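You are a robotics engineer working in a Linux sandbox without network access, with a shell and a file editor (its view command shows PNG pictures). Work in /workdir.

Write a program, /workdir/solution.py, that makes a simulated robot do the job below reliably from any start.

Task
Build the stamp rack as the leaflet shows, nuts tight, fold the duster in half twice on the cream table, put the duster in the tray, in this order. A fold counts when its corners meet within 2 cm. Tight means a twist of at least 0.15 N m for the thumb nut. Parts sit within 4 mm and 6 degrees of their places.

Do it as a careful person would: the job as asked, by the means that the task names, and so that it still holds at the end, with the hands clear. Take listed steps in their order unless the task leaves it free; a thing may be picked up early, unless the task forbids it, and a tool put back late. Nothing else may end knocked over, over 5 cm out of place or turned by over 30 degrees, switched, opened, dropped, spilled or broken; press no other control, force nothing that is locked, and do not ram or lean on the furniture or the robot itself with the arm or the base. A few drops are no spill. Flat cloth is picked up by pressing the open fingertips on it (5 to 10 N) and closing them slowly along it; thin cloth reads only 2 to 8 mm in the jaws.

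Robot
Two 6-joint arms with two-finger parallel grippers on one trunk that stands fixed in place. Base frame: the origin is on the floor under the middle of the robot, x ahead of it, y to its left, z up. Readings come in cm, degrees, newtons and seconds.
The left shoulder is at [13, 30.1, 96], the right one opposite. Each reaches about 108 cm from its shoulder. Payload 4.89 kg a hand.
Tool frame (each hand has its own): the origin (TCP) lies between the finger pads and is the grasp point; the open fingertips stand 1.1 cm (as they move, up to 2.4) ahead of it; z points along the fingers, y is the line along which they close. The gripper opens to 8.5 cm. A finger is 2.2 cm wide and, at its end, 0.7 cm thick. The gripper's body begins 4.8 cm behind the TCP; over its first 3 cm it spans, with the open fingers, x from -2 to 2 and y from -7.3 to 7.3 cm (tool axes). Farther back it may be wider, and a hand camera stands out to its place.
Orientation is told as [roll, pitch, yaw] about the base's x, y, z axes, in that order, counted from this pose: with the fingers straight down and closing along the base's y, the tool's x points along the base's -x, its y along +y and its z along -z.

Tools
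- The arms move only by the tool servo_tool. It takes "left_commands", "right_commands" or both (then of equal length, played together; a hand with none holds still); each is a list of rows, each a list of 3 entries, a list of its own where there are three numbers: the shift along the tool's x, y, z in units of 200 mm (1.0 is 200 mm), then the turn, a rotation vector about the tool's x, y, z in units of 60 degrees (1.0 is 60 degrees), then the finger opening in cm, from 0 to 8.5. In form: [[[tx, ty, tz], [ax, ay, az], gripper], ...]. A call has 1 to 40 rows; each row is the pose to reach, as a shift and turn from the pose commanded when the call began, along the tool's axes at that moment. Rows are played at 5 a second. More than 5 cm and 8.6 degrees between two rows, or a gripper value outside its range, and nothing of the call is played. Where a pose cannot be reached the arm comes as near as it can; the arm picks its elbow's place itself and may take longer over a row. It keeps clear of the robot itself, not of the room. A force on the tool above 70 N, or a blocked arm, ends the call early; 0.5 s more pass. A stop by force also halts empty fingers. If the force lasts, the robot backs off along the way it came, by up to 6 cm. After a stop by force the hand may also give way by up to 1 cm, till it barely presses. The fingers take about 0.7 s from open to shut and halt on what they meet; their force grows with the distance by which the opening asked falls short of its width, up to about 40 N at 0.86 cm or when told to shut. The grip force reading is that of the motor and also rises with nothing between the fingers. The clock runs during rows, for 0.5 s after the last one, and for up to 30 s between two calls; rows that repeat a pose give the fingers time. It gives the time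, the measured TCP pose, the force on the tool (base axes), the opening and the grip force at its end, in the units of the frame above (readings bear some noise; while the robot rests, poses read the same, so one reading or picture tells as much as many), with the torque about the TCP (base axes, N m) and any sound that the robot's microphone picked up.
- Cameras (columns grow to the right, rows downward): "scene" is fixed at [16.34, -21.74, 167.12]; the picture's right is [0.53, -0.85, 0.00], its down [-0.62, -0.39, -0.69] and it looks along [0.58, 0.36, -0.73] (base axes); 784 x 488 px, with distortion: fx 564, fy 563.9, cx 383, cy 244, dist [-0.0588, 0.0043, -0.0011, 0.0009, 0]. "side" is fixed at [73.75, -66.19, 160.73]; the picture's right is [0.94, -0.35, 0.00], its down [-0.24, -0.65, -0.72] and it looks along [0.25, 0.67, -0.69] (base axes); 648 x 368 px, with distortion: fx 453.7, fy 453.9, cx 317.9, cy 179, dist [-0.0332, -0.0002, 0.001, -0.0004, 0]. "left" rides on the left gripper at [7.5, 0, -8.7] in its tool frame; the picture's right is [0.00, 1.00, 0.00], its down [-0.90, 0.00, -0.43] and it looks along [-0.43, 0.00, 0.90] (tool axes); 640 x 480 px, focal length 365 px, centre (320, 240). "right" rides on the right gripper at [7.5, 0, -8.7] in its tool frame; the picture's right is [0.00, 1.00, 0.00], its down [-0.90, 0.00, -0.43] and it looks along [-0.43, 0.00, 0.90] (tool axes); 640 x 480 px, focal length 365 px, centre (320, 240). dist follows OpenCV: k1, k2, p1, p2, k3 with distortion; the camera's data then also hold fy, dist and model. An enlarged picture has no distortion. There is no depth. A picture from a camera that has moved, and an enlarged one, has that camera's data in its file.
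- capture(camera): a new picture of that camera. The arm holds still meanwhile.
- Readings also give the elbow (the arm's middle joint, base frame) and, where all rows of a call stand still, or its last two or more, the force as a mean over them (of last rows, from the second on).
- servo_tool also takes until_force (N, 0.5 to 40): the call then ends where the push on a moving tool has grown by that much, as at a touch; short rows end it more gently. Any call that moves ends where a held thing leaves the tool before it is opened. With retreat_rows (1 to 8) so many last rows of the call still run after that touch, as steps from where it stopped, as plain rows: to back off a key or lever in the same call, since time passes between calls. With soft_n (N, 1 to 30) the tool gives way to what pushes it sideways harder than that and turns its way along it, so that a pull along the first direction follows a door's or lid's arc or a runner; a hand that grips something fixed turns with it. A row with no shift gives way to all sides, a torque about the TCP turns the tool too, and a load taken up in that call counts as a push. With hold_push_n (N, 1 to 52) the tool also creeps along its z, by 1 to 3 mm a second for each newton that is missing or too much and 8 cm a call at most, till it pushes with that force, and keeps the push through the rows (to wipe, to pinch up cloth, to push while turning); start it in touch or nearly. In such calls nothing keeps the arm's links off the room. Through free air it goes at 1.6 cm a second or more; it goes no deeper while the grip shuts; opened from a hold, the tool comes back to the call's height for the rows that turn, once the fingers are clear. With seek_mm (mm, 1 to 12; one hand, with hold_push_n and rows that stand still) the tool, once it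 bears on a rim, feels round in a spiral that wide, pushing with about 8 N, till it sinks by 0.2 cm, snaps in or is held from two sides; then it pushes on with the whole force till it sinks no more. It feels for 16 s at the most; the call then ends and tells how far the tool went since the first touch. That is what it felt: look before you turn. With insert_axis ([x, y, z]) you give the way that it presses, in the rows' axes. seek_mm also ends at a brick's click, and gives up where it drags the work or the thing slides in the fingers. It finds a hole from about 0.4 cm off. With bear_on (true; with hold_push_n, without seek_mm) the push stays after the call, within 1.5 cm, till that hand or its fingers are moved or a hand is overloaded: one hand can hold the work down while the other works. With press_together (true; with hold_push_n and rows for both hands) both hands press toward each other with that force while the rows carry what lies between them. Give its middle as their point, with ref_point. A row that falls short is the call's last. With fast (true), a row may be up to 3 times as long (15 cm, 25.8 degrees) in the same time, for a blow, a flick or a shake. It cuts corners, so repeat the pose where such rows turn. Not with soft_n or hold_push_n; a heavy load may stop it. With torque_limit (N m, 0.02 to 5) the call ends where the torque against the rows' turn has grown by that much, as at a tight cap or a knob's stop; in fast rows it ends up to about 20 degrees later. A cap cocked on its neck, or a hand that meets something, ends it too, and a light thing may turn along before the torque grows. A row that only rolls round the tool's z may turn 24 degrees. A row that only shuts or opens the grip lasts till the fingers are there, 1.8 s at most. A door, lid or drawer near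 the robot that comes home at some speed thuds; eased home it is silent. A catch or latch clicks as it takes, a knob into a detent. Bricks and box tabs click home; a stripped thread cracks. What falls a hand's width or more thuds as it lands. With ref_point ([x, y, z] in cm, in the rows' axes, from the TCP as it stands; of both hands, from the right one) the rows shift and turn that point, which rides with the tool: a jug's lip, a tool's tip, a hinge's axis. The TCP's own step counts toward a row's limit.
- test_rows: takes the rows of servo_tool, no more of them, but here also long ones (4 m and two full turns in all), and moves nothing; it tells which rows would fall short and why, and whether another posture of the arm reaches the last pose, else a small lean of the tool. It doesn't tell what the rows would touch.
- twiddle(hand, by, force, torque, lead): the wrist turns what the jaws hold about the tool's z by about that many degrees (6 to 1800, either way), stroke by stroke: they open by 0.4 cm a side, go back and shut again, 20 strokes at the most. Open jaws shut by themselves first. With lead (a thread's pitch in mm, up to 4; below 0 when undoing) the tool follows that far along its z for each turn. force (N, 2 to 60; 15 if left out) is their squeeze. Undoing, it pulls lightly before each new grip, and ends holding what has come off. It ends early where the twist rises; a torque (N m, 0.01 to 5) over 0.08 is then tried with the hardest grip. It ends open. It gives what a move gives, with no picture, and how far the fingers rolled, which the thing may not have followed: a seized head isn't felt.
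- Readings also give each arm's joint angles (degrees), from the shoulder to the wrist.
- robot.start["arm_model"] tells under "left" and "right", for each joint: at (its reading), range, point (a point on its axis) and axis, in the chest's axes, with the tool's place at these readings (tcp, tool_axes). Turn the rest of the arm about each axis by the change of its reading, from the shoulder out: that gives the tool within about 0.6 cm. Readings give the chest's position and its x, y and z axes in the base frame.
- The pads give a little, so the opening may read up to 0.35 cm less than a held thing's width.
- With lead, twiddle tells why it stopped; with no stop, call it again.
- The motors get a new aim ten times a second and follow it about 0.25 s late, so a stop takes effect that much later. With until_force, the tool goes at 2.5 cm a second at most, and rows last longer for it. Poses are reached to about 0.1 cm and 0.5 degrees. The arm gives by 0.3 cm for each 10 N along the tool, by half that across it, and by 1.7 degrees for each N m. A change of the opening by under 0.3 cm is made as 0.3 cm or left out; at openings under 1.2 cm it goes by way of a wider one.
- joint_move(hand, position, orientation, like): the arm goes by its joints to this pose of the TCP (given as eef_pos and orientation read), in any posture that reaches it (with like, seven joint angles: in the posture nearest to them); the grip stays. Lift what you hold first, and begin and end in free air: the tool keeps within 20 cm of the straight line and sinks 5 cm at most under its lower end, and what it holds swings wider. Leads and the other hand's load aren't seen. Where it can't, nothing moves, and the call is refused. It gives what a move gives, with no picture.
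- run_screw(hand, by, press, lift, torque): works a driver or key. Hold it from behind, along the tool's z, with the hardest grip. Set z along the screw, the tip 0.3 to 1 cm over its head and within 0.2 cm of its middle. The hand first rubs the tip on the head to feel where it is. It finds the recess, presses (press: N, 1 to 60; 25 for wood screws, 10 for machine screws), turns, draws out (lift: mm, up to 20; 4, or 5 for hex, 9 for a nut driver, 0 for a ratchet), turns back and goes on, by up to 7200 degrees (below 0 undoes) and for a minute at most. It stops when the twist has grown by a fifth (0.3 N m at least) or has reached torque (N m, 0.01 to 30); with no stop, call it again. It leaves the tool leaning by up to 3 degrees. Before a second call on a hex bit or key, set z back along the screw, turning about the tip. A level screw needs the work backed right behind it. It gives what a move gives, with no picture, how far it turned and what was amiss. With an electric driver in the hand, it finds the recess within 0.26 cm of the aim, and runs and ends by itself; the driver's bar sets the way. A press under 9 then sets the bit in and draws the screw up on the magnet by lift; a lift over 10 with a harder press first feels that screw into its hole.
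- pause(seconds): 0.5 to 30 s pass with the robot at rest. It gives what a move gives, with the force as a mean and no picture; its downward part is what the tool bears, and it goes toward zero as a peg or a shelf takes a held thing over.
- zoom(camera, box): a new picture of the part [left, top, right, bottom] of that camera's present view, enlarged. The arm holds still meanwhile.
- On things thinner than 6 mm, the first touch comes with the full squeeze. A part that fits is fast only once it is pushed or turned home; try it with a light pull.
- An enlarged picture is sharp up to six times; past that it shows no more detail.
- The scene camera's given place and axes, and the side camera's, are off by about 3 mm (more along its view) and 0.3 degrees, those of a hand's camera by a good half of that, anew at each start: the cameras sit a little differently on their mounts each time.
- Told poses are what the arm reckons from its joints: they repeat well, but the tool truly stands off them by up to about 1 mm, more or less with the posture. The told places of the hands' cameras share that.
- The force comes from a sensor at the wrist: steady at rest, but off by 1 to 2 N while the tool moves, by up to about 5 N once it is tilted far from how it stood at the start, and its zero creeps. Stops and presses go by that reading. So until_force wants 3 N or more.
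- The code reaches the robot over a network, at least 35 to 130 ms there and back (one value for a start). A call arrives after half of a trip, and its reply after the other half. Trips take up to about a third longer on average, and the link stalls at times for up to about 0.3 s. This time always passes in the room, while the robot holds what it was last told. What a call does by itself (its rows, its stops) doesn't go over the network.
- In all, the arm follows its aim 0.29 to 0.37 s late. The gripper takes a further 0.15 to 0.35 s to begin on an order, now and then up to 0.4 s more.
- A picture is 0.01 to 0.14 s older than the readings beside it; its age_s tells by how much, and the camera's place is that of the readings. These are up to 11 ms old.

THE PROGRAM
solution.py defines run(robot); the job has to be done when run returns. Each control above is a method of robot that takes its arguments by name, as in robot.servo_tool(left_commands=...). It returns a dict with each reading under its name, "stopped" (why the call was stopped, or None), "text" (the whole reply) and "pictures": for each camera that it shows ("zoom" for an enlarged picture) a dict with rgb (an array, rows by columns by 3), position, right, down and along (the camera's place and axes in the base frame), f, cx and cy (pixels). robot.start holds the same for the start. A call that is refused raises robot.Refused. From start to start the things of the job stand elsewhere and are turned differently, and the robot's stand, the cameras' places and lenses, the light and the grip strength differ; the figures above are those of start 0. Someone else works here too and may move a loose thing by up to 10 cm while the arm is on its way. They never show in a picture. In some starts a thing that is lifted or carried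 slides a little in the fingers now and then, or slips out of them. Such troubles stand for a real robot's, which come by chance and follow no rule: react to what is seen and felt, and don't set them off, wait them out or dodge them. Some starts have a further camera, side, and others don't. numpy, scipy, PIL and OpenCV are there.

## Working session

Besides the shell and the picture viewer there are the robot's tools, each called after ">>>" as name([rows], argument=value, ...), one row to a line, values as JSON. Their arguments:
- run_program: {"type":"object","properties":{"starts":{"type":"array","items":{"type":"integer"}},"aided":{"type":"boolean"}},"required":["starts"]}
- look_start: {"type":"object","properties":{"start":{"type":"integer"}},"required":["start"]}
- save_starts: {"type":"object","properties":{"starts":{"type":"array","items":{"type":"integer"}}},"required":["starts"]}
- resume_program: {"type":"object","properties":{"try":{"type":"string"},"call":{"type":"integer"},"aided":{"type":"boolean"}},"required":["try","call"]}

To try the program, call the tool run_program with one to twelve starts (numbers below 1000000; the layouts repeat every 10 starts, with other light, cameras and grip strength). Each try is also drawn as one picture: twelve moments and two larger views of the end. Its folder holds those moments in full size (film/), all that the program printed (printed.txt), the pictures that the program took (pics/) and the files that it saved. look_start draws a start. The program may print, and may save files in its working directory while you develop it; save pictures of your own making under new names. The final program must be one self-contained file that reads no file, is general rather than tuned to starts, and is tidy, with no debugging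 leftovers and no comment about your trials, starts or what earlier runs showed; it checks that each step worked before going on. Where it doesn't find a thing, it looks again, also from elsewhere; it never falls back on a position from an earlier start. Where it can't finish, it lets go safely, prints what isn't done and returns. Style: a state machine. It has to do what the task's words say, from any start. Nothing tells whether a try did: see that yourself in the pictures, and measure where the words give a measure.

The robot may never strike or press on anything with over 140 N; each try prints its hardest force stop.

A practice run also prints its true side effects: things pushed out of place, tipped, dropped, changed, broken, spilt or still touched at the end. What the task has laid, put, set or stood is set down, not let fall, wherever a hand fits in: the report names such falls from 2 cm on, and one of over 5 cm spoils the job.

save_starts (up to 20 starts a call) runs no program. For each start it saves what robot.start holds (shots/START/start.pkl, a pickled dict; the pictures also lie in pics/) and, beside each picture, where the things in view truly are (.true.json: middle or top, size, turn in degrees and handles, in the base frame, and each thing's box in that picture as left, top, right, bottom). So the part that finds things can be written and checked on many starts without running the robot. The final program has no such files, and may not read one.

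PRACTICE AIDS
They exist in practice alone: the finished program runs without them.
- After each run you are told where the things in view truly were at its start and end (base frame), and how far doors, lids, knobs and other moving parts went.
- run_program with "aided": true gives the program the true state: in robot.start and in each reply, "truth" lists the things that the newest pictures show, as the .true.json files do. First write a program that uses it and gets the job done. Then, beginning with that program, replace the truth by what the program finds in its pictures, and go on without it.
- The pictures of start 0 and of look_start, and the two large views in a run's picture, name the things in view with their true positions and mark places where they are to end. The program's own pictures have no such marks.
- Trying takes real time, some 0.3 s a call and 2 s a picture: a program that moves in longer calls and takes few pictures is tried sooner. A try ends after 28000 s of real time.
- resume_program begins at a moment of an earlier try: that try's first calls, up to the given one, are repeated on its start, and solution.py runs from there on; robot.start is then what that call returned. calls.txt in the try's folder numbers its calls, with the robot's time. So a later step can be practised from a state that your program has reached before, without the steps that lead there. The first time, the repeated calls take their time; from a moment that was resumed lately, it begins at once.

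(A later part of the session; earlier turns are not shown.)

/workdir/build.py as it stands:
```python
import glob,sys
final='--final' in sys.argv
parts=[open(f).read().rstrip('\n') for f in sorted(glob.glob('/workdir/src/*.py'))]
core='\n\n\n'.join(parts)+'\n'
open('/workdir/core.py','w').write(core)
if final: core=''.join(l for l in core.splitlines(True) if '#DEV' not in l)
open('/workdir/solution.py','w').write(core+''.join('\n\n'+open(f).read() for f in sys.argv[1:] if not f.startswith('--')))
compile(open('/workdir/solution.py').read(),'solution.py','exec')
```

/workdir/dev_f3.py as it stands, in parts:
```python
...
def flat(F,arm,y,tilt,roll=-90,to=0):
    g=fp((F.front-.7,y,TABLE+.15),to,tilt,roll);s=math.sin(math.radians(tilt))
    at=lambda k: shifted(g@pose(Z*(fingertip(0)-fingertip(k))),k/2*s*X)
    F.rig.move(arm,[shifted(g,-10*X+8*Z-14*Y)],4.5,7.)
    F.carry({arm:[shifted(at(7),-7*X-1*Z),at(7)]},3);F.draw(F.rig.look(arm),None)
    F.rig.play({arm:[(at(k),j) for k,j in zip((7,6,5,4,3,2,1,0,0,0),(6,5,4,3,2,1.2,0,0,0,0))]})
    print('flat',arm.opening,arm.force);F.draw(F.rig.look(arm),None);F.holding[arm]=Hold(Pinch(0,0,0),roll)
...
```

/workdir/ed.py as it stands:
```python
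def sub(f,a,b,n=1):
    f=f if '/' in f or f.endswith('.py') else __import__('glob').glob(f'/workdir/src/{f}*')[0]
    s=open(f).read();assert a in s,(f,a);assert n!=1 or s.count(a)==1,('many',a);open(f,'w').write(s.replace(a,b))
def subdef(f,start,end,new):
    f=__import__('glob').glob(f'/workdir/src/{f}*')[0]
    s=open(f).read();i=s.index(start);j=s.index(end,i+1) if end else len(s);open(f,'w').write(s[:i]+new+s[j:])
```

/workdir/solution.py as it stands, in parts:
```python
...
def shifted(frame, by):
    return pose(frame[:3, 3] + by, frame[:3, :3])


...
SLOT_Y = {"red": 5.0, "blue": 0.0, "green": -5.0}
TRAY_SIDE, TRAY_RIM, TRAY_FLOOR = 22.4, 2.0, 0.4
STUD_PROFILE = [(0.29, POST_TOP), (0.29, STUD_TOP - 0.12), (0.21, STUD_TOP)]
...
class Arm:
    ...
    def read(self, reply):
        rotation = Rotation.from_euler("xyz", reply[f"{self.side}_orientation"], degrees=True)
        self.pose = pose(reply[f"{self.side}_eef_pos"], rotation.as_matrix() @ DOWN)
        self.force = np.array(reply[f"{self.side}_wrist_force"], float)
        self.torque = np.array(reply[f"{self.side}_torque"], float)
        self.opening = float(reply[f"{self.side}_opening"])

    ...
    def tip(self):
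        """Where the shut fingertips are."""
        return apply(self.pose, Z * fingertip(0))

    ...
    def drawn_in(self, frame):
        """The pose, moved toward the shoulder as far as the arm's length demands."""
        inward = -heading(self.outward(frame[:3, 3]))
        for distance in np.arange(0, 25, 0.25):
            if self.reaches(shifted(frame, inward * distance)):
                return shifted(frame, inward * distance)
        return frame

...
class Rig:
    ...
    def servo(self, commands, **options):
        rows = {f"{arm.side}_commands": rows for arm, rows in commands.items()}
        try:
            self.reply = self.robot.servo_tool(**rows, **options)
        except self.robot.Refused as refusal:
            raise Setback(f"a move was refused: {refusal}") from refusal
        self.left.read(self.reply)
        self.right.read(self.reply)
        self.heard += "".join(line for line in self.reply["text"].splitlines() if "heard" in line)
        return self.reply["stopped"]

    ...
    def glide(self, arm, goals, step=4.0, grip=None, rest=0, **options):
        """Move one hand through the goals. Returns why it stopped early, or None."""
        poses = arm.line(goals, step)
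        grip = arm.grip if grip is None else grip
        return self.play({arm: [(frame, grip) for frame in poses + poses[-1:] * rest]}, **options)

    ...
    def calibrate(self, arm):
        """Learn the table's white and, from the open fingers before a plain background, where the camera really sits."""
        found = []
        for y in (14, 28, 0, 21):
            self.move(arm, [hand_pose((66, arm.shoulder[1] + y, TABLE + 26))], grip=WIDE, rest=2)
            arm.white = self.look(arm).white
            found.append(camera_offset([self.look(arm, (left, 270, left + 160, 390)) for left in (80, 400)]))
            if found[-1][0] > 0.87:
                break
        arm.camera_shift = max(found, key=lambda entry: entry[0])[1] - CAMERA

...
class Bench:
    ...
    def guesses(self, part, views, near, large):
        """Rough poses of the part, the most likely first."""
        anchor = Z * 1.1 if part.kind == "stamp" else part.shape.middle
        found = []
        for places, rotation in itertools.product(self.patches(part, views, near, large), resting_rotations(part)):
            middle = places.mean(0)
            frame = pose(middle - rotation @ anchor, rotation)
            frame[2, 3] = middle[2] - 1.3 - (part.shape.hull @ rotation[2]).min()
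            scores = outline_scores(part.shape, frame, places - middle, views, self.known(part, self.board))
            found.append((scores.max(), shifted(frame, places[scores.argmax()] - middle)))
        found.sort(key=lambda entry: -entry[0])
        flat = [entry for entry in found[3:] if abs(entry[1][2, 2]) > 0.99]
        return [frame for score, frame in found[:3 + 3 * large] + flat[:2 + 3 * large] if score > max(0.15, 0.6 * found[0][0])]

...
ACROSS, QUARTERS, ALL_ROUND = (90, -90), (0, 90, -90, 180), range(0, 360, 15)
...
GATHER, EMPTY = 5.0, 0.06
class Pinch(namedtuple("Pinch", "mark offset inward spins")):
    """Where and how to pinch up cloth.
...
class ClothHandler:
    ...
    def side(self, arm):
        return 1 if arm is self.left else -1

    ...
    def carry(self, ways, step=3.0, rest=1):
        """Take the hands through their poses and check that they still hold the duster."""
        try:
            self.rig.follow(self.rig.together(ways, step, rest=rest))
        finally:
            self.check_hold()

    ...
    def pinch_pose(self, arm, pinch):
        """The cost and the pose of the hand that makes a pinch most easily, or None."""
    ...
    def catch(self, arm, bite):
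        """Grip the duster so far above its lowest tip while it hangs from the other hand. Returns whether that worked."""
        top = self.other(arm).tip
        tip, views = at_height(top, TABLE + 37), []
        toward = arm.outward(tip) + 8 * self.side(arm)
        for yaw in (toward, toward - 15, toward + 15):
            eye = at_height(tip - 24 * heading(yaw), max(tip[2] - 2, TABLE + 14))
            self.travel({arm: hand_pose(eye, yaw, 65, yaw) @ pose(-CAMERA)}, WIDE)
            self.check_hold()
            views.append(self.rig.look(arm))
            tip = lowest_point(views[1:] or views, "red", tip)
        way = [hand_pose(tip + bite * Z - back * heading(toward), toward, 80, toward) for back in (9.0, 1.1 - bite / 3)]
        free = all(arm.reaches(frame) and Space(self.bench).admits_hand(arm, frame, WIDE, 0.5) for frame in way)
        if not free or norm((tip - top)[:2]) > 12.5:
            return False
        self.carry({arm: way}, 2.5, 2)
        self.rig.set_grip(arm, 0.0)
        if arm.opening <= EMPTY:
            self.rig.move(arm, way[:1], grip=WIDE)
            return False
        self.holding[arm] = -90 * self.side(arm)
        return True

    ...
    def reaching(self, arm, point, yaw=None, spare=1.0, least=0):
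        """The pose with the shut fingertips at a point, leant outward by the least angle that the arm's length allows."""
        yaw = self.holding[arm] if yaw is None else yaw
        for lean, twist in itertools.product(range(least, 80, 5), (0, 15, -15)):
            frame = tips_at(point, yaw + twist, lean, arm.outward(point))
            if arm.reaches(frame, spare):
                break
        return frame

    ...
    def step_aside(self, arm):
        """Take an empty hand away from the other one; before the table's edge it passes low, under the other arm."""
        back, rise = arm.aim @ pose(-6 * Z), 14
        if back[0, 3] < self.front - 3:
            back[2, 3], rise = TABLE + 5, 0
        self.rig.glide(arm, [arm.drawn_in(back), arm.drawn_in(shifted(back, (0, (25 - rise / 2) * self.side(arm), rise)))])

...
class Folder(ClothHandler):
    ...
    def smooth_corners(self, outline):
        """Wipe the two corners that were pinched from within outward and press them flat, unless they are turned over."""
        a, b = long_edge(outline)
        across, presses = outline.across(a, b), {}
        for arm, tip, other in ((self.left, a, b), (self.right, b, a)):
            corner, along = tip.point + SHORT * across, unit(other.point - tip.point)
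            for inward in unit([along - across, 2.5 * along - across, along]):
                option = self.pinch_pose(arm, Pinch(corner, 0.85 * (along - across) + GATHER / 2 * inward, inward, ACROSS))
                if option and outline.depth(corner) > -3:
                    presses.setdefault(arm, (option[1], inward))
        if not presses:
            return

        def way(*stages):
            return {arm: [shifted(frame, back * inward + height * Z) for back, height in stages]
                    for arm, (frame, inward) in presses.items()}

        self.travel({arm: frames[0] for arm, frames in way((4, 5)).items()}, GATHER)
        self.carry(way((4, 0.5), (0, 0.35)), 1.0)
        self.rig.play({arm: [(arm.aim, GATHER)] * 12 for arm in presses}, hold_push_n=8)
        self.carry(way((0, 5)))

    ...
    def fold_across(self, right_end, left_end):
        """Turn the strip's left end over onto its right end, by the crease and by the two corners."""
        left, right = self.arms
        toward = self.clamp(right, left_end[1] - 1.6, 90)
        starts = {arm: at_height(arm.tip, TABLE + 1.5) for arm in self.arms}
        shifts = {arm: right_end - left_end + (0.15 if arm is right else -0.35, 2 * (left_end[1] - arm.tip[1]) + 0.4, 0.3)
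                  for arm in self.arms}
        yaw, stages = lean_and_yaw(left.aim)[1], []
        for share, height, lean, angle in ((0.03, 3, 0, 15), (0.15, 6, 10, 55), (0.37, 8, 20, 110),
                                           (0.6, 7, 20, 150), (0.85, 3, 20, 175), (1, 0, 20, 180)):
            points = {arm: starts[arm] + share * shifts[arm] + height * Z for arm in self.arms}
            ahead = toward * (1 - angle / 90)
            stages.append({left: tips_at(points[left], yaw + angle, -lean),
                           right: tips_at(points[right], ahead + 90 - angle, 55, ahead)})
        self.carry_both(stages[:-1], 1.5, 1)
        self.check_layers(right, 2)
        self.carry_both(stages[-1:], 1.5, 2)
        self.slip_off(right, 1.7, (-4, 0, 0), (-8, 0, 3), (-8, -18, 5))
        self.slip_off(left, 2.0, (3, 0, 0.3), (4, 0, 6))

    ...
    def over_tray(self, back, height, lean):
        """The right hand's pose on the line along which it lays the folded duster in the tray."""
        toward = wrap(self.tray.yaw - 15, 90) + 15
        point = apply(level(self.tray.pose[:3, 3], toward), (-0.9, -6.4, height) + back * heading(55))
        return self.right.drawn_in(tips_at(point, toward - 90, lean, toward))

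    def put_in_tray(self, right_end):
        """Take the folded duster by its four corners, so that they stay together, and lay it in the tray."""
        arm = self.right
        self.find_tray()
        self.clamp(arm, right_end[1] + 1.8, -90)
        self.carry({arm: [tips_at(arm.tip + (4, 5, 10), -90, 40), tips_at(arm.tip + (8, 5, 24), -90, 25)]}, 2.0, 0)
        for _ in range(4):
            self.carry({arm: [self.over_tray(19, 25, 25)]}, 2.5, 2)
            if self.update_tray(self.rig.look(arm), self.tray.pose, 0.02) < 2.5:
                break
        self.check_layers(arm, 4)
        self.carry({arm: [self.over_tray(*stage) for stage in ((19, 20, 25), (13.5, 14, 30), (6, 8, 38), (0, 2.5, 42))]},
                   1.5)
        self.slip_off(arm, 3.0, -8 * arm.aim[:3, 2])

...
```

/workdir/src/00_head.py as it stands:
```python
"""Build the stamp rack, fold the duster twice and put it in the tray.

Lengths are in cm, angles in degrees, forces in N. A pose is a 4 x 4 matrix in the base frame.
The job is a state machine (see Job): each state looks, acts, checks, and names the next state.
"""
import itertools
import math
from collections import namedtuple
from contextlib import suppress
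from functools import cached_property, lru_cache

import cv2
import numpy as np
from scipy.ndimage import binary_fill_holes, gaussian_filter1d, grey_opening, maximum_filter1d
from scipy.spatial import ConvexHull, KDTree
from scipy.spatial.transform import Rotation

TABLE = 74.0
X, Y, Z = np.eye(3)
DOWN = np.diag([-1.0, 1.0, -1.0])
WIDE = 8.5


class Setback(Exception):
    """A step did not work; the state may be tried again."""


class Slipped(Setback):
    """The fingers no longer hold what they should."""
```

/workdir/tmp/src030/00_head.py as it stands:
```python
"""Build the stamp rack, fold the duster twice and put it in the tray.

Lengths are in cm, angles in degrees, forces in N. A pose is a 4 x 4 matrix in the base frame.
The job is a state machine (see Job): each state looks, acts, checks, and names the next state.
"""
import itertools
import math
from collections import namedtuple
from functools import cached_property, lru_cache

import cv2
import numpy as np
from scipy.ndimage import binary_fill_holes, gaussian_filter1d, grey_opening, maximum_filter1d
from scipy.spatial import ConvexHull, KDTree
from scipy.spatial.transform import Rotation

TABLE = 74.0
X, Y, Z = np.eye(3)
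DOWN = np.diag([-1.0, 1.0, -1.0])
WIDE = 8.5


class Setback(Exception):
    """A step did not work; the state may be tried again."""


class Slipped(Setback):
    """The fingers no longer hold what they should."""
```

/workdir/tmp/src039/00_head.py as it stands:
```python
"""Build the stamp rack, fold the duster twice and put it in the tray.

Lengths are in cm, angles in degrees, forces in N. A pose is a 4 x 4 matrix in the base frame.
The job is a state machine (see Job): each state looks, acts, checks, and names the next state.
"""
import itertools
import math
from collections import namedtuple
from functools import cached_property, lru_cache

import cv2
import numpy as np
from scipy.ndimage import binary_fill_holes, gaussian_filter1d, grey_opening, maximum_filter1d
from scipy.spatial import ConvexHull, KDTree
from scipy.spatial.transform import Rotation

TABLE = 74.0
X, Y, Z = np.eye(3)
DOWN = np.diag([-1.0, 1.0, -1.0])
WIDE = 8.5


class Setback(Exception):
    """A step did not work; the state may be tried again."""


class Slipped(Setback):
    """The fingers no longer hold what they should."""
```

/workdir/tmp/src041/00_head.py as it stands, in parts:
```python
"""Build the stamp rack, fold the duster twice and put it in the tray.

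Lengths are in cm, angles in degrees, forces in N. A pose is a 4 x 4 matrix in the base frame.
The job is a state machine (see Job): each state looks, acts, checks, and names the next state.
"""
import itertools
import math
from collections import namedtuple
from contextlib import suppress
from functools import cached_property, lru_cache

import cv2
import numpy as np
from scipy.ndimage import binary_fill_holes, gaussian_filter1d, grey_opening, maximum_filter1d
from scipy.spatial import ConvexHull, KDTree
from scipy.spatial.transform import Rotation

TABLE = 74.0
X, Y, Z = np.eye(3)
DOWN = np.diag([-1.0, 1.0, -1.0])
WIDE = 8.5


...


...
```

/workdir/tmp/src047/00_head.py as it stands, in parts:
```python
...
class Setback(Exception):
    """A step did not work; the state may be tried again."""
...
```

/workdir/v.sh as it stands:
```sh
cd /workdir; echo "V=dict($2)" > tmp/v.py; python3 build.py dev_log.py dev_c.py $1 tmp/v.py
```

```bash
cd /workdir; export PYTHONPATH=$PYTHONPATH:/workdir; python3 - <<'E'
from ed import *
sub('15','TRAY_SIDE, TRAY_RIM, TRAY_FLOOR = 22.4, 2.0, 0.4','TRAY_SIDE, TRAY_RIM = 22.4, 2.0')
sub('20','''        self.torque = np.array(reply[f"{self.side}_torque"], float)
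''','''        self.torque = np.array(reply[f"{self.side}_torque"], float)  #DEV
''')
sub('20','''"""Learn the table's white and, from the open fingers before a plain background, where the camera really sits."""''','''"""Learn the table's white and, from the open fingers before a plain background, where the camera sits."""''')
sub('40','''        return [frame for score, frame in found[:3 + 3 * large] + flat[:2 + 3 * large] if score > max(0.15, 0.6 * found[0][0])]''','''        likeliest = found[:3 + 3 * large] + flat[:2 + 3 * large]
        return [frame for score, frame in likeliest if score > max(0.15, 0.6 * found[0][0])]''')
sub('80','''"""Grip the duster so far above its lowest tip while it hangs from the other hand. Returns whether that worked."""''','''"""Grip the duster that hangs from the other hand, so far above its lowest tip. Returns whether that worked."""''')
sub('80','''"""The pose with the shut fingertips at a point, leant outward by the least angle that the arm's length allows."""''','''"""The pose with the shut fingertips at a point, leant outward as little as the arm's length allows."""''')
sub('80','''        self.rig.glide(arm, [arm.drawn_in(back), arm.drawn_in(shifted(back, (0, (25 - rise / 2) * self.side(arm), rise)))])''','''        aside = shifted(back, (0, (25 - rise / 2) * self.side(arm), rise))
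        self.rig.glide(arm, [arm.drawn_in(back), arm.drawn_in(aside)])''')
sub('85','''"""Wipe the two corners that were pinched from within outward and press them flat, unless they are turned over."""''','''"""Wipe the two corners that were pinched outward and press them flat, unless they are turned over."""''')
sub('85','''                option = self.pinch_pose(arm, Pinch(corner, 0.85 * (along - across) + GATHER / 2 * inward, inward, ACROSS))
''','''                offset = 0.85 * (along - across) + GATHER / 2 * inward
                option = self.pinch_pose(arm, Pinch(corner, offset, inward, ACROSS))
''')
sub('85','''        shifts = {arm: right_end - left_end + (0.15 if arm is right else -0.35, 2 * (left_end[1] - arm.tip[1]) + 0.4, 0.3)
                  for arm in self.arms}''','''        shifts = {arm: right_end - left_end + (ahead, 2 * (left_end[1] - arm.tip[1]) + 0.4, 0.3)
                  for arm, ahead in ((left, -0.35), (right, 0.15))}''')
sub('85','''        self.carry({arm: [self.over_tray(*stage) for stage in ((19, 20, 25), (13.5, 14, 30), (6, 8, 38), (0, 2.5, 42))]},
                   1.5)''','''        stages = (19, 20, 25), (13.5, 14, 30), (6, 8, 38), (0, 2.5, 42)
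        self.carry({arm: [self.over_tray(*stage) for stage in stages]}, 1.5)''')
sub('build.py',"if final: core=''.join(l for l in core.splitlines(True) if '#DEV' not in l)","if final: core=__import__('re').sub(r'\\n{4,}','\\n\\n\\n',''.join(l for l in core.splitlines(True) if '#DEV' not in l))")
E
python3 build.py --final; awk 'length>120{print FILENAME": "FNR": "length}' solution.py; grep -n "self.reply" solution.py | head; grep -n "Slipped" solution.py; grep -n "torque" solution.py
```

```text
485:        self.reply = robot.start
491:            self.reply = self.robot.servo_tool(**rows, **options)
494:        self.left.read(self.reply)
495:        self.right.read(self.reply)
496:        self.heard += "".join(line for line in self.reply["text"].splitlines() if "heard" in line)
497:        return self.reply["stopped"]
509:            if not stopped and "hand out of" in self.reply["text"]:
28:class Slipped(Setback):
1429:            raise Slipped(f"the {part.name} slipped out of the fingers")
2175:            raise Slipped("the duster is not in the fingers")
1871:            stopped = self.rig.roll(arm, stroke, 0, THREAD_PITCH * stroke / 360, torque_limit=0.1)
1879:            stopped = self.rig.roll(arm, 49, 0, step=1.4, lead_in=5, hold_push_n=12, torque_limit=TIGHT)
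1881:            if stopped and "torque" in stopped:
```

```bash
cd /workdir; export PYTHONPATH=$PYTHONPATH:/workdir; python3 - <<'E'
from ed import *
sub('00','''

class Slipped(Setback):
    """The fingers no longer hold what they should."""
''','')
sub('60','raise Slipped(','raise Setback(')
sub('80','raise Slipped(','raise Setback(')
E
tail -5 src/00_head.py; python3 build.py --final; grep -c DEV solution.py; mkdir -p tmp/src054; cp src/* tmp/src054/
```

```text
WIDE = 8.5


class Setback(Exception):
    """A step did not work; the state may be tried again."""
0
```

>>> run_program(starts=[182,183,184,185,186,187,188,189,190,191,192,193], aided=false)

```text
start 182: the program ran to its end; ended at 899 s after 494 calls; force stops 0; side effects: none; picture: runs/054_start182/film.png
truly, at the start (base frame, cm): stamp rack base middle [94.9, 41.6, 75.1], turned -91.0 degrees; small ink pad middle [89.6, 62.4, 74.8], turned -101.0 degrees; rack post middle [81.5, 64.0, 80.0], turned -90.0 degrees; rack post middle [81.5, 46.0, 80.0], turned -90.0 degrees; slotted bar middle [67.5, 55.0, 76.9], turned -90.0 degrees; round stamp middle [80.5, 55.0, 78.5], turned -90.0 degrees; round stamp middle [86.8, 53.0, 75.4], turned -180.0 degrees; round stamp middle [80.5, 59.6, 78.5], turned -90.0 degrees; thumb nut middle [71.3, 68.7, 75.2], turned 179.0 degrees; thumb nut middle [88.4, 72.0, 74.7], turned -73.0 degrees; stamp knob middle [76.8, 43.4, 76.7], turned 3.0 degrees; stamp knob middle [74.0, 55.0, 76.7], turned 90.0 degrees; stamp knob middle [60.2, 53.9, 75.1], turned 81.0 degrees; duster middle [86.0, 9.7, 76.0], its own corners [[78.9, 2.6, 74.1], [79.4, 14.1, 76.5], [92.1, 12.5, 74.1], [92.6, 1.4, 74.2]], 29% lying open; cream table top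 [98.5, 24.0, 74.0], turned -90.0 degrees; duster tray top [77.7, -13.9, 74.4], turned -51.0 degrees
truly, at the end (base frame, cm): stamp rack base middle [94.7, 41.8, 75.1], turned -91.0 degrees; small ink pad middle [94.7, 41.8, 76.4], turned -91.0 degrees; rack post middle [94.8, 50.6, 80.2], turned -93.0 degrees; rack post middle [94.6, 33.0, 80.2], turned -92.0 degrees; slotted bar middle [94.5, 41.9, 84.7], turned -90.0 degrees; round stamp middle [94.7, 46.9, 83.2], turned -87.0 degrees; round stamp middle [94.7, 41.8, 83.2], turned -93.0 degrees; round stamp middle [94.6, 36.8, 83.2], turned -87.0 degrees; thumb nut middle [94.8, 50.6, 85.7], turned 146.0 degrees; thumb nut middle [94.6, 33.0, 85.7], turned -122.0 degrees; stamp knob middle [94.7, 46.9, 86.4], turned 78.0 degrees; stamp knob middle [94.7, 36.8, 86.4], turned 165.0 degrees; stamp knob middle [94.7, 41.8, 86.4], turned 141.0 degrees; duster middle [79.1, -11.0, 74.8], its own corners [[80.8, -20.7, 74.5], [81.3, -20.7, 76.1], [81.6, -20.9, 74.8], [80.8, -20.9, 74.6]], 27% lying open; cream table top [98.5, 24.0, 74.0], turned -90.0 degrees; duster tray top [78.0, -13.7, 74.4], turned -52.0 degrees
lift_duster: the duster's corner is no longer where it was
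The job is done.

start 183: the program ran to its end; ended at 913 s after 507 calls; force stops 0; side effects: none; picture: runs/054_start183/film.png
truly, at the start (base frame, cm): stamp rack base middle [98.6, 39.3, 75.1], turned -97.0 degrees; small ink pad middle [95.9, 57.0, 74.8], turned -95.0 degrees; rack post middle [86.5, 59.0, 80.0], turned -90.0 degrees; rack post middle [86.5, 41.0, 80.0], turned -90.0 degrees; slotted bar middle [72.5, 50.0, 76.9], turned -90.0 degrees; round stamp middle [85.5, 50.0, 78.5], turned -90.0 degrees; round stamp middle [75.9, 35.8, 76.9], turned -66.0 degrees; round stamp middle [85.5, 54.6, 78.5], turned -90.0 degrees; thumb nut middle [88.6, 34.5, 74.7], turned 10.0 degrees; thumb nut middle [79.2, 63.9, 75.2], turned -6.0 degrees; stamp knob middle [82.5, 31.0, 75.1], turned 129.0 degrees; stamp knob middle [79.0, 50.0, 76.7], turned 90.0 degrees; stamp knob middle [94.5, 63.5, 75.1], turned 15.0 degrees; duster middle [92.5, 12.8, 75.7], its own corners [[87.4, 2.7, 74.1], [84.5, 14.2, 76.2], [95.0, 18.3, 74.1], [104.7, 8.1, 74.5]], 36% lying open; cream table top [103.5, 19.0, 74.0], turned -90.0 degrees; duster tray top [85.1, -16.9, 74.4], turned -79.0 degrees
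truly, at the end (base frame, cm): stamp rack base middle [94.1, 39.4, 75.1], turned -92.0 degrees; small ink pad middle [94.0, 39.5, 76.4], turned -92.0 degrees; rack post middle [94.4, 48.2, 80.2], turned -94.0 degrees; rack post middle [93.7, 30.7, 80.2], turned -94.0 degrees; slotted bar middle [93.9, 39.5, 84.7], turned -92.0 degrees; round stamp middle [94.3, 44.4, 83.2], turned -90.0 degrees; round stamp middle [94.1, 39.5, 83.2], turned -95.0 degrees; round stamp middle [94.0, 34.4, 83.2], turned -89.0 degrees; thumb nut middle [93.7, 30.7, 85.7], turned -68.0 degrees; thumb nut middle [94.4, 48.2, 85.7], turned -2.0 degrees; stamp knob middle [94.1, 39.5, 86.4], turned -143.0 degrees; stamp knob middle [94.3, 44.4, 86.4], turned 164.0 degrees; stamp knob middle [94.0, 34.4, 86.4], turned 88.0 degrees; duster middle [88.0, -16.1, 74.8], its own corners [[84.4, -25.6, 74.5], [83.9, -25.4, 75.2], [84.4, -25.5, 74.8], [84.3, -25.7, 74.7]], 26% lying open; cream table top [103.5, 19.0, 74.0], turned -90.0 degrees; duster tray top [85.6, -17.4, 74.4], turned -79.0 degrees
The job is done.

start 184: the program ran to its end; ended at 1093 s after 575 calls; force stops 0; side effects: none; picture: runs/054_start184/film.png
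truly, at the start (base frame, cm): stamp rack base middle [95.8, 41.4, 75.1], turned -93.0 degrees; small ink pad middle [98.2, 61.9, 74.8], turned -83.0 degrees; rack post middle [86.5, 59.0, 80.0], turned -90.0 degrees; rack post middle [86.5, 41.0, 80.0], turned -90.0 degrees; slotted bar middle [72.5, 50.0, 76.9], turned -90.0 degrees; round stamp middle [85.5, 50.0, 78.5], turned -90.0 degrees; round stamp middle [99.4, 65.4, 76.4], turned 156.0 degrees; round stamp middle [85.5, 54.6, 78.5], turned -90.0 degrees; thumb nut middle [82.4, 41.0, 76.3], turned 107.0 degrees; thumb nut middle [64.9, 44.5, 74.7], turned -92.0 degrees; stamp knob middle [87.4, 36.5, 75.1], turned -120.0 degrees; stamp knob middle [79.0, 50.0, 76.7], turned 90.0 degrees; stamp knob middle [72.8, 29.5, 75.2], turned -137.0 degrees; duster middle [86.4, 9.7, 75.6], its own corners [[81.6, 0.6, 74.1], [77.9, 10.7, 74.1], [91.4, 14.9, 74.1], [97.9, 7.7, 74.4]], 33% lying open; cream table top [103.5, 19.0, 74.0], turned -90.0 degrees; duster tray top [86.6, -19.5, 74.4], turned -107.0 degrees
truly, at the end (base frame, cm): stamp rack base middle [94.0, 42.0, 75.1], turned -91.0 degrees; small ink pad middle [94.1, 41.9, 76.4], turned 89.0 degrees; rack post middle [94.2, 50.8, 80.2], turned -93.0 degrees; rack post middle [93.9, 33.2, 80.2], turned -92.0 degrees; slotted bar middle [93.8, 42.1, 84.7], turned -91.0 degrees; round stamp middle [94.2, 47.1, 83.2], turned -92.0 degrees; round stamp middle [93.9, 42.0, 83.2], turned -88.0 degrees; round stamp middle [93.9, 37.0, 83.2], turned -89.0 degrees; thumb nut middle [94.2, 50.8, 85.7], turned 76.0 degrees; thumb nut middle [93.9, 33.2, 85.7], turned -124.0 degrees; stamp knob middle [94.2, 47.1, 86.4], turned -121.0 degrees; stamp knob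 middle [93.9, 42.0, 86.4], turned 165.0 degrees; stamp knob middle [93.9, 37.0, 86.4], turned 65.0 degrees; duster middle [89.0, -19.1, 74.9], its own corners [[81.5, -26.1, 75.1], [81.6, -25.2, 74.6], [81.3, -25.8, 74.8], [81.1, -25.4, 75.4]], 26% lying open; cream table top [103.5, 19.0, 74.0], turned -90.0 degrees; duster tray top [86.6, -19.5, 74.4], turned -107.0 degrees
The job is done.

start 185: the program ran to its end; ended at 1032 s after 557 calls; force stops 0; side effects: none; picture: runs/054_start185/film.png
truly, at the start (base frame, cm): stamp rack base middle [91.3, 39.4, 75.1], turned -89.0 degrees; small ink pad middle [92.0, 58.9, 74.8], turned -76.0 degrees; rack post middle [81.5, 59.0, 80.0], turned -90.0 degrees; rack post middle [81.5, 41.0, 80.0], turned -90.0 degrees; slotted bar middle [67.5, 50.0, 76.9], turned -90.0 degrees; round stamp middle [80.5, 50.0, 78.5], turned -90.0 degrees; round stamp middle [85.2, 36.6, 75.6], turned -54.0 degrees; round stamp middle [80.5, 54.6, 78.5], turned -90.0 degrees; thumb nut middle [73.3, 64.3, 74.7], turned 36.0 degrees; thumb nut middle [95.7, 61.8, 74.7], turned -127.0 degrees; stamp knob middle [74.6, 31.4, 75.1], turned 179.0 degrees; stamp knob middle [74.0, 50.0, 76.7], turned 90.0 degrees; stamp knob middle [90.6, 52.9, 75.1], turned 164.0 degrees; duster middle [81.3, 7.0, 75.7], its own corners [[70.6, 1.3, 74.1], [73.6, 13.3, 75.0], [87.1, 8.0, 74.1], [81.7, -0.1, 76.6]], 34% lying open; cream table top [98.5, 19.0, 74.0], turned -90.0 degrees; duster tray top [78.1, -20.2, 74.4], turned -84.0 degrees
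truly, at the end (base frame, cm): stamp rack base middle [90.9, 39.4, 75.1], turned -89.0 degrees; small ink pad middle [90.9, 39.4, 76.4], turned -89.0 degrees; rack post middle [90.7, 48.1, 80.2], turned -91.0 degrees; rack post middle [91.0, 30.6, 80.2], turned -91.0 degrees; slotted bar middle [90.7, 39.4, 84.7], turned -88.0 degrees; round stamp middle [90.8, 44.4, 83.2], turned -86.0 degrees; round stamp middle [90.8, 39.3, 83.2], turned -90.0 degrees; round stamp middle [91.0, 34.3, 83.2], turned -86.0 degrees; thumb nut middle [91.1, 30.6, 85.7], turned -71.0 degrees; thumb nut middle [90.7, 48.1, 85.7], turned -158.0 degrees; stamp knob middle [90.8, 44.4, 86.4], turned -90.0 degrees; stamp knob middle [90.8, 39.3, 86.4], turned 167.0 degrees; stamp knob middle [91.0, 34.3, 86.4], turned -143.0 degrees; duster middle [79.3, -18.8, 74.8], its own corners [[76.6, -28.4, 74.5], [75.6, -28.1, 75.1], [75.6, -28.3, 74.8], [76.3, -28.7, 74.7]], 27% lying open; cream table top [98.5, 19.0, 74.0], turned -90.0 degrees; duster tray top [78.1, -20.2, 74.4], turned -84.0 degrees
assemble: the knob is no longer where it was
The job is done.

start 186: the program ran to its end; ended at 967 s after 529 calls; force stops 0; side effects: none; picture: runs/054_start186/film.png
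truly, at the start (base frame, cm): stamp rack base middle [92.4, 40.3, 75.1], turned -77.0 degrees; small ink pad middle [91.9, 64.5, 74.8], turned -65.0 degrees; rack post middle [81.5, 64.0, 80.0], turned -90.0 degrees; rack post middle [81.5, 46.0, 80.0], turned -90.0 degrees; slotted bar middle [67.5, 55.0, 76.9], turned -90.0 degrees; round stamp middle [80.5, 55.0, 78.5], turned -90.0 degrees; round stamp middle [69.5, 72.3, 76.9], turned 36.0 degrees; round stamp middle [80.5, 59.6, 78.5], turned -90.0 degrees; thumb nut middle [75.0, 64.5, 76.3], turned 90.0 degrees; thumb nut middle [77.7, 35.4, 74.7], turned -25.0 degrees; stamp knob middle [76.5, 72.7, 75.1], turned 9.0 degrees; stamp knob middle [74.0, 55.0, 76.7], turned 90.0 degrees; stamp knob middle [90.6, 69.9, 75.2], turned -154.0 degrees; duster middle [83.9, 16.7, 75.8], its own corners [[79.1, 6.0, 74.1], [74.8, 15.0, 74.7], [89.9, 22.7, 74.1], [93.0, 15.7, 74.1]], 31% lying open; cream table top [98.5, 24.0, 74.0], turned -90.0 degrees; duster tray top [78.1, -15.1, 74.4], turned -103.0 degrees
truly, at the end (base frame, cm): stamp rack base middle [91.5, 40.4, 75.1], turned -80.0 degrees; small ink pad middle [91.4, 40.4, 76.4], turned -80.0 degrees; rack post middle [90.0, 49.0, 80.2], turned -83.0 degrees; rack post middle [92.9, 31.7, 80.2], turned -82.0 degrees; slotted bar middle [91.3, 40.4, 84.7], turned -80.0 degrees; round stamp middle [90.7, 45.3, 83.2], turned -77.0 degrees; round stamp middle [91.5, 40.5, 83.2], turned -83.0 degrees; round stamp middle [92.3, 35.6, 83.2], turned -77.0 degrees; thumb nut middle [90.0, 49.0, 85.7], turned 67.0 degrees; thumb nut middle [92.9, 31.7, 85.7], turned -32.0 degrees; stamp knob middle [90.7, 45.3, 86.4], turned 80.0 degrees; stamp knob middle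 [91.5, 40.5, 86.4], turned -4.0 degrees; stamp knob middle [92.3, 35.6, 86.4], turned -88.0 degrees; duster middle [80.7, -14.9, 74.8], its own corners [[73.5, -22.3, 74.6], [73.9, -21.9, 74.6], [74.1, -22.1, 74.5], [74.1, -21.9, 76.4]], 27% lying open; cream table top [98.5, 24.0, 74.0], turned -90.0 degrees; duster tray top [78.1, -15.1, 74.4], turned -103.0 degrees
The job is done.

start 187: the program ran to its end; ended at 1219 s after 634 calls; force stops 0; side effects: none; picture: runs/054_start187/film.png
truly, at the start (base frame, cm): stamp rack base middle [91.1, 51.8, 75.1], turned -93.0 degrees; small ink pad middle [90.8, 69.1, 74.8], turned -94.0 degrees; rack post middle [81.5, 69.0, 80.0], turned -90.0 degrees; rack post middle [81.5, 51.0, 80.0], turned -90.0 degrees; slotted bar middle [67.5, 60.0, 76.9], turned -90.0 degrees; round stamp middle [80.5, 60.0, 78.5], turned -90.0 degrees; round stamp middle [61.3, 59.9, 76.9], turned 66.0 degrees; round stamp middle [80.5, 64.6, 78.5], turned -90.0 degrees; thumb nut middle [93.1, 76.1, 74.7], turned 141.0 degrees; thumb nut middle [82.5, 54.9, 76.3], turned 74.0 degrees; stamp knob middle [78.8, 43.3, 75.1], turned 36.0 degrees; stamp knob middle [74.0, 60.0, 76.7], turned 90.0 degrees; stamp knob middle [77.8, 77.2, 75.1], turned -104.0 degrees; duster middle [85.2, 24.9, 75.8], its own corners [[79.4, 17.8, 74.1], [76.5, 26.5, 74.6], [91.5, 30.0, 74.1], [90.5, 14.0, 74.1]], 33% lying open; cream table top [98.5, 29.0, 74.0], turned -90.0 degrees; duster tray top [80.0, -9.5, 74.4], turned -87.0 degrees
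truly, at the end (base frame, cm): stamp rack base middle [90.4, 52.1, 75.1], turned -95.0 degrees; small ink pad middle [90.4, 52.1, 76.4], turned -95.0 degrees; rack post middle [91.3, 60.9, 80.2], turned -98.0 degrees; rack post middle [89.6, 43.3, 80.2], turned -97.0 degrees; slotted bar middle [90.2, 52.1, 84.7], turned -95.0 degrees; round stamp middle [90.9, 57.0, 83.2], turned -92.0 degrees; round stamp middle [90.4, 52.0, 83.2], turned -93.0 degrees; round stamp middle [90.0, 47.0, 83.2], turned -92.0 degrees; thumb nut middle [91.3, 60.9, 85.7], turned 87.0 degrees; thumb nut middle [89.6, 43.3, 85.7], turned 82.0 degrees; stamp knob middle [90.9, 57.0, 86.4], turned 106.0 degrees; stamp knob middle [90.4, 52.0, 86.4], turned 144.0 degrees; stamp knob middle [90.0, 47.0, 86.4], turned -49.0 degrees; duster middle [82.2, -8.1, 74.8], its own corners [[77.7, -17.1, 74.9], [78.1, -17.7, 74.5], [78.5, -17.5, 74.5], [78.0, -16.4, 75.8]], 27% lying open; cream table top [98.5, 29.0, 74.0], turned -90.0 degrees; duster tray top [80.0, -9.5, 74.4], turned -87.0 degrees
catch_corner: nothing large and red is in sight
lift_duster: the duster's corner is no longer where it was
fold_twice: not all of the duster's corners are in the fingers
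The job is done.

start 188: the program ran to its end; ended at 1132 s after 606 calls; force stops 0; side effects: none; picture: runs/054_start188/film.png
truly, at the start (base frame, cm): stamp rack base middle [94.6, 53.1, 75.1], turned -90.0 degrees; small ink pad middle [90.1, 70.1, 74.8], turned -88.0 degrees; rack post middle [81.5, 74.0, 80.0], turned -90.0 degrees; rack post middle [81.5, 56.0, 80.0], turned -90.0 degrees; slotted bar middle [67.5, 65.0, 76.9], turned -90.0 degrees; round stamp middle [80.5, 65.0, 78.5], turned -90.0 degrees; round stamp middle [76.0, 50.6, 76.9], turned -86.0 degrees; round stamp middle [80.5, 69.6, 78.5], turned -90.0 degrees; thumb nut middle [91.9, 79.8, 74.7], turned -64.0 degrees; thumb nut middle [60.9, 66.4, 74.7], turned 48.0 degrees; stamp knob middle [68.1, 79.3, 75.1], turned 76.0 degrees; stamp knob middle [74.0, 65.0, 76.7], turned 90.0 degrees; stamp knob middle [84.4, 82.6, 75.1], turned -4.0 degrees; duster middle [78.7, 22.1, 76.0], its own corners [[72.4, 17.9, 74.1], [71.4, 27.4, 75.8], [83.4, 24.0, 74.1], [86.2, 13.7, 74.1]], 31% lying open; cream table top [98.5, 34.0, 74.0], turned -90.0 degrees; duster tray top [76.2, -5.1, 74.4], turned -70.0 degrees
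truly, at the end (base frame, cm): stamp rack base middle [91.5, 53.0, 75.1], turned -90.0 degrees; small ink pad middle [91.5, 53.0, 76.4], turned -90.0 degrees; rack post middle [91.5, 61.8, 80.2], turned -93.0 degrees; rack post middle [91.5, 44.2, 80.2], turned -92.0 degrees; slotted bar middle [91.2, 53.0, 84.7], turned -90.0 degrees; round stamp middle [91.5, 57.9, 83.2], turned -86.0 degrees; round stamp middle [91.5, 53.0, 83.2], turned -88.0 degrees; round stamp middle [91.4, 47.9, 83.2], turned -88.0 degrees; thumb nut middle [91.5, 61.8, 85.7], turned -126.0 degrees; thumb nut middle [91.5, 44.2, 85.7], turned 1.0 degrees; stamp knob middle [91.5, 53.0, 86.4], turned 75.0 degrees; stamp knob middle [91.5, 57.9, 86.4], turned 150.0 degrees; stamp knob middle [91.4, 47.9, 86.4], turned -44.0 degrees; duster middle [78.8, -3.5, 74.8], its own corners [[77.0, -13.4, 74.7], [76.4, -13.3, 75.6], [76.8, -13.3, 75.1], [76.9, -13.7, 75.0]], 27% lying open; cream table top [98.5, 34.0, 74.0], turned -90.0 degrees; duster tray top [76.4, -5.3, 74.4], turned -70.0 degrees
assemble: the nut slipped out of the fingers
spread: the duster is not in the fingers
The job is done.

start 189: the program ran to its end; ended at 1005 s after 542 calls; force stops 0; side effects: none; picture: runs/054_start189/film.png
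truly, at the start (base frame, cm): stamp rack base middle [93.0, 42.6, 75.1], turned -104.0 degrees; small ink pad middle [90.2, 64.2, 74.8], turned -74.0 degrees; rack post middle [81.5, 64.0, 80.0], turned -90.0 degrees; rack post middle [81.5, 46.0, 80.0], turned -90.0 degrees; slotted bar middle [67.5, 55.0, 76.9], turned -90.0 degrees; round stamp middle [80.5, 55.0, 78.5], turned -90.0 degrees; round stamp middle [74.0, 39.4, 76.9], turned 53.0 degrees; round stamp middle [80.5, 59.6, 78.5], turned -90.0 degrees; thumb nut middle [77.6, 65.6, 76.3], turned 49.0 degrees; thumb nut middle [88.7, 73.3, 74.7], turned 46.0 degrees; stamp knob middle [81.2, 37.2, 75.1], turned 55.0 degrees; stamp knob middle [74.0, 55.0, 76.7], turned 90.0 degrees; stamp knob middle [99.5, 67.4, 75.1], turned -52.0 degrees; duster middle [86.3, 14.2, 75.4], its own corners [[81.3, 7.6, 74.1], [78.2, 16.0, 76.4], [91.8, 19.6, 74.1], [96.5, 11.1, 74.1]], 32% lying open; cream table top [98.5, 24.0, 74.0], turned -90.0 degrees; duster tray top [81.6, -14.4, 74.4], turned -73.0 degrees
truly, at the end (base frame, cm): stamp rack base middle [92.7, 42.7, 75.1], turned -104.0 degrees; small ink pad middle [92.7, 42.8, 76.4], turned -104.0 degrees; rack post middle [94.8, 51.3, 80.2], turned -106.0 degrees; rack post middle [90.6, 34.2, 80.2], turned -106.0 degrees; slotted bar middle [92.5, 42.8, 84.7], turned -103.0 degrees; round stamp middle [94.0, 47.6, 83.2], turned -101.0 degrees; round stamp middle [92.8, 42.8, 83.2], turned -99.0 degrees; round stamp middle [91.6, 37.9, 83.2], turned -100.0 degrees; thumb nut middle [94.9, 51.2, 85.7], turned 39.0 degrees; thumb nut middle [90.7, 34.2, 85.7], turned -43.0 degrees; stamp knob middle [94.0, 47.6, 86.4], turned 131.0 degrees; stamp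 knob middle [92.8, 42.7, 86.4], turned 155.0 degrees; stamp knob middle [91.7, 37.9, 86.4], turned -6.0 degrees; duster middle [83.7, -13.0, 74.8], its own corners [[81.5, -23.0, 74.8], [80.3, -22.6, 75.0], [80.8, -22.9, 75.0], [81.4, -22.6, 74.5]], 27% lying open; cream table top [98.5, 24.0, 74.0], turned -90.0 degrees; duster tray top [81.6, -14.4, 74.4], turned -73.0 degrees
assemble: the fingers met something on their way to the pad
The job is done.

start 190: the program ran to its end; ended at 1460 s after 752 calls; force stops 0; side effects: none; picture: runs/054_start190/film.png
truly, at the start (base frame, cm): stamp rack base middle [90.7, 48.0, 75.1], turned -90.0 degrees; small ink pad middle [90.5, 68.0, 74.8], turned -90.0 degrees; rack post middle [81.5, 69.0, 80.0], turned -90.0 degrees; rack post middle [81.5, 51.0, 80.0], turned -90.0 degrees; slotted bar middle [67.5, 60.0, 76.9], turned -90.0 degrees; round stamp middle [80.5, 60.0, 78.5], turned -90.0 degrees; round stamp middle [73.7, 43.9, 76.9], turned -76.0 degrees; round stamp middle [80.5, 64.6, 78.5], turned -90.0 degrees; thumb nut middle [83.6, 73.4, 74.7], turned -115.0 degrees; thumb nut middle [62.2, 51.2, 74.7], turned -169.0 degrees; stamp knob middle [87.6, 62.7, 75.1], turned -34.0 degrees; stamp knob middle [74.0, 60.0, 76.7], turned 90.0 degrees; stamp knob middle [76.1, 52.8, 76.7], turned -120.0 degrees; duster middle [82.4, 24.0, 75.9], its own corners [[76.5, 17.2, 74.1], [73.1, 26.1, 75.0], [86.7, 27.1, 74.1], [90.4, 15.4, 74.1]], 32% lying open; cream table top [98.5, 29.0, 74.0], turned -90.0 degrees; duster tray top [82.2, -10.0, 74.4], turned -65.0 degrees
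truly, at the end (base frame, cm): stamp rack base middle [89.1, 48.6, 75.1], turned -84.0 degrees; small ink pad middle [89.0, 48.6, 76.4], turned -84.0 degrees; rack post middle [88.2, 57.4, 80.2], turned -86.0 degrees; rack post middle [90.0, 39.9, 80.2], turned -86.0 degrees; slotted bar middle [88.8, 48.7, 84.7], turned -84.0 degrees; round stamp middle [88.6, 53.7, 83.2], turned -83.0 degrees; round stamp middle [89.1, 48.7, 83.2], turned -82.0 degrees; round stamp middle [89.5, 43.6, 83.2], turned -81.0 degrees; thumb nut middle [88.2, 57.4, 85.7], turned 157.0 degrees; thumb nut middle [90.0, 39.9, 85.7], turned 170.0 degrees; stamp knob middle [89.5, 43.6, 86.4], turned 107.0 degrees; stamp knob middle [88.6, 53.7, 86.4], turned 156.0 degrees; stamp knob middle [89.1, 48.7, 86.4], turned -24.0 degrees; duster middle [83.6, -8.2, 74.8], its own corners [[83.3, -18.1, 75.5], [82.7, -18.6, 75.3], [82.8, -18.2, 74.5], [83.0, -18.0, 75.6]], 27% lying open; cream table top [98.5, 29.0, 74.0], turned -90.0 degrees; duster tray top [82.2, -10.0, 74.4], turned -65.0 degrees
check_rack: the rack is not in sight
check_rack: the rack is not in sight
check_rack: the rack is not in sight
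check_rack: the rack is not in sight
check_rack: the rack is not in sight
check_rack: the rack is not in sight
assemble: the next part is not in sight
assemble: the next part is not in sight
assemble: the next part is not in sight
The job is done.

start 191: the program ran to its end; ended at 1134 s after 659 calls; force stops 0; side effects: none; picture: runs/054_start191/film.png
truly, at the start (base frame, cm): stamp rack base middle [95.4, 47.2, 75.1], turned -90.0 degrees; small ink pad middle [97.6, 65.9, 74.8], turned -70.0 degrees; rack post middle [86.5, 64.0, 80.0], turned -90.0 degrees; rack post middle [86.5, 46.0, 80.0], turned -90.0 degrees; slotted bar middle [72.5, 55.0, 76.9], turned -90.0 degrees; round stamp middle [85.5, 55.0, 78.5], turned -90.0 degrees; round stamp middle [78.8, 63.8, 78.5], turned 44.0 degrees; round stamp middle [85.5, 59.6, 78.5], turned -90.0 degrees; thumb nut middle [74.1, 39.8, 74.7], turned 69.0 degrees; thumb nut middle [85.4, 39.1, 74.7], turned -44.0 degrees; stamp knob middle [97.0, 71.2, 75.1], turned 21.0 degrees; stamp knob middle [79.0, 55.0, 76.7], turned 90.0 degrees; stamp knob middle [65.2, 52.0, 75.1], turned -142.0 degrees; duster middle [83.2, 11.2, 75.8], its own corners [[77.2, 2.0, 74.1], [75.5, 13.2, 75.9], [88.6, 15.6, 74.1], [93.4, 7.1, 74.4]], 29% lying open; cream table top [103.5, 24.0, 74.0], turned -90.0 degrees; duster tray top [81.7, -15.4, 74.4], turned -84.0 degrees
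truly, at the end (base frame, cm): stamp rack base middle [93.5, 44.7, 75.1], turned -91.0 degrees; small ink pad middle [93.5, 44.7, 76.4], turned 89.0 degrees; rack post middle [93.7, 53.5, 80.2], turned -93.0 degrees; rack post middle [93.4, 35.9, 80.2], turned -93.0 degrees; slotted bar middle [93.3, 44.7, 84.7], turned -90.0 degrees; round stamp middle [93.6, 49.6, 83.2], turned -90.0 degrees; round stamp middle [93.5, 44.7, 83.2], turned -93.0 degrees; round stamp middle [93.5, 39.6, 83.2], turned -89.0 degrees; thumb nut middle [93.7, 53.5, 85.7], turned -153.0 degrees; thumb nut middle [93.4, 35.9, 85.7], turned -62.0 degrees; stamp knob middle [93.5, 39.6, 86.4], turned 95.0 degrees; stamp knob middle [93.6, 49.6, 86.4], turned 164.0 degrees; stamp knob middle [93.5, 44.7, 86.4], turned -68.0 degrees; duster middle [84.0, -14.1, 74.8], its own corners [[80.0, -23.5, 75.0], [80.1, -23.7, 74.9], [80.3, -23.5, 74.5], [79.8, -23.2, 75.1]], 26% lying open; cream table top [103.5, 24.0, 74.0], turned -90.0 degrees; duster tray top [81.7, -15.4, 74.4], turned -84.0 degrees
place_base: the base slipped out of the fingers
assemble: the nut slipped out of the fingers
lift_duster: the duster is not in the fingers
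The job is done.

start 192: the program ran to its end; ended at 914 s after 496 calls; force stops 0; side effects: none; picture: runs/054_start192/film.png
truly, at the start (base frame, cm): stamp rack base middle [94.9, 41.6, 75.1], turned -91.0 degrees; small ink pad middle [89.6, 62.4, 74.8], turned -101.0 degrees; rack post middle [81.5, 64.0, 80.0], turned -90.0 degrees; rack post middle [81.5, 46.0, 80.0], turned -90.0 degrees; slotted bar middle [67.5, 55.0, 76.9], turned -90.0 degrees; round stamp middle [80.5, 55.0, 78.5], turned -90.0 degrees; round stamp middle [86.8, 53.0, 75.4], turned -180.0 degrees; round stamp middle [80.5, 59.6, 78.5], turned -90.0 degrees; thumb nut middle [71.3, 68.7, 75.2], turned 179.0 degrees; thumb nut middle [88.4, 72.0, 74.7], turned -73.0 degrees; stamp knob middle [76.8, 43.4, 76.7], turned 3.0 degrees; stamp knob middle [74.0, 55.0, 76.7], turned 90.0 degrees; stamp knob middle [60.2, 53.9, 75.1], turned 81.0 degrees; duster middle [86.0, 9.7, 76.0], its own corners [[78.9, 2.6, 74.1], [79.4, 14.1, 76.5], [92.1, 12.5, 74.1], [92.6, 1.4, 74.2]], 29% lying open; cream table top [98.5, 24.0, 74.0], turned -90.0 degrees; duster tray top [77.7, -13.9, 74.4], turned -51.0 degrees
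truly, at the end (base frame, cm): stamp rack base middle [94.7, 41.9, 75.1], turned -92.0 degrees; small ink pad middle [94.7, 41.9, 76.4], turned -92.0 degrees; rack post middle [95.0, 50.7, 80.2], turned -94.0 degrees; rack post middle [94.4, 33.1, 80.2], turned -94.0 degrees; slotted bar middle [94.5, 41.9, 84.7], turned -92.0 degrees; round stamp middle [94.9, 46.9, 83.2], turned -89.0 degrees; round stamp middle [94.7, 41.9, 83.2], turned -94.0 degrees; round stamp middle [94.6, 36.8, 83.2], turned -88.0 degrees; thumb nut middle [95.0, 50.7, 85.7], turned 149.0 degrees; thumb nut middle [94.5, 33.1, 85.7], turned -121.0 degrees; stamp knob middle [94.9, 46.9, 86.4], turned 76.0 degrees; stamp knob middle [94.7, 36.8, 86.4], turned 164.0 degrees; stamp knob middle [94.7, 41.9, 86.4], turned 140.0 degrees; duster middle [80.2, -11.0, 74.8], its own corners [[82.0, -20.8, 74.9], [81.2, -21.3, 74.7], [81.4, -21.3, 74.5], [81.7, -20.9, 75.1]], 27% lying open; cream table top [98.5, 24.0, 74.0], turned -90.0 degrees; duster tray top [78.3, -13.4, 74.4], turned -54.0 degrees
The job is done.

start 193: the program ran to its end; ended at 1015 s after 530 calls; force stops 0; side effects: none; picture: runs/054_start193/film.png
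truly, at the start (base frame, cm): stamp rack base middle [98.6, 39.3, 75.1], turned -97.0 degrees; small ink pad middle [95.9, 57.0, 74.8], turned -95.0 degrees; rack post middle [86.5, 59.0, 80.0], turned -90.0 degrees; rack post middle [86.5, 41.0, 80.0], turned -90.0 degrees; slotted bar middle [72.5, 50.0, 76.9], turned -90.0 degrees; round stamp middle [85.5, 50.0, 78.5], turned -90.0 degrees; round stamp middle [75.9, 35.8, 76.9], turned -66.0 degrees; round stamp middle [85.5, 54.6, 78.5], turned -90.0 degrees; thumb nut middle [88.6, 34.5, 74.7], turned 10.0 degrees; thumb nut middle [79.2, 63.9, 75.2], turned -6.0 degrees; stamp knob middle [82.5, 31.0, 75.1], turned 129.0 degrees; stamp knob middle [79.0, 50.0, 76.7], turned 90.0 degrees; stamp knob middle [94.5, 63.5, 75.1], turned 15.0 degrees; duster middle [92.5, 12.8, 75.7], its own corners [[87.4, 2.7, 74.1], [84.5, 14.2, 76.2], [95.0, 18.3, 74.1], [104.7, 8.1, 74.5]], 36% lying open; cream table top [103.5, 19.0, 74.0], turned -90.0 degrees; duster tray top [85.1, -16.9, 74.4], turned -79.0 degrees
truly, at the end (base frame, cm): stamp rack base middle [93.8, 39.5, 75.1], turned -93.0 degrees; small ink pad middle [93.7, 39.6, 76.4], turned -93.0 degrees; rack post middle [94.3, 48.3, 80.2], turned -96.0 degrees; rack post middle [93.3, 30.7, 80.2], turned -95.0 degrees; slotted bar middle [93.6, 39.5, 84.7], turned -93.0 degrees; round stamp middle [94.0, 44.4, 83.2], turned -94.0 degrees; round stamp middle [93.8, 39.4, 83.2], turned -93.0 degrees; round stamp middle [93.5, 34.4, 83.2], turned -90.0 degrees; thumb nut middle [93.3, 30.7, 85.7], turned -71.0 degrees; thumb nut middle [94.3, 48.3, 85.7], turned -20.0 degrees; stamp knob middle [93.8, 39.4, 86.4], turned -145.0 degrees; stamp knob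 middle [94.0, 44.4, 86.4], turned 162.0 degrees; stamp knob middle [93.5, 34.4, 86.4], turned 87.0 degrees; duster middle [87.4, -14.9, 74.8], its own corners [[83.9, -24.6, 74.7], [83.7, -24.3, 75.3], [84.4, -24.7, 75.4], [83.8, -24.0, 74.5]], 26% lying open; cream table top [103.5, 19.0, 74.0], turned -90.0 degrees; duster tray top [85.2, -16.5, 74.4], turned -79.0 degrees
The job is done.
```

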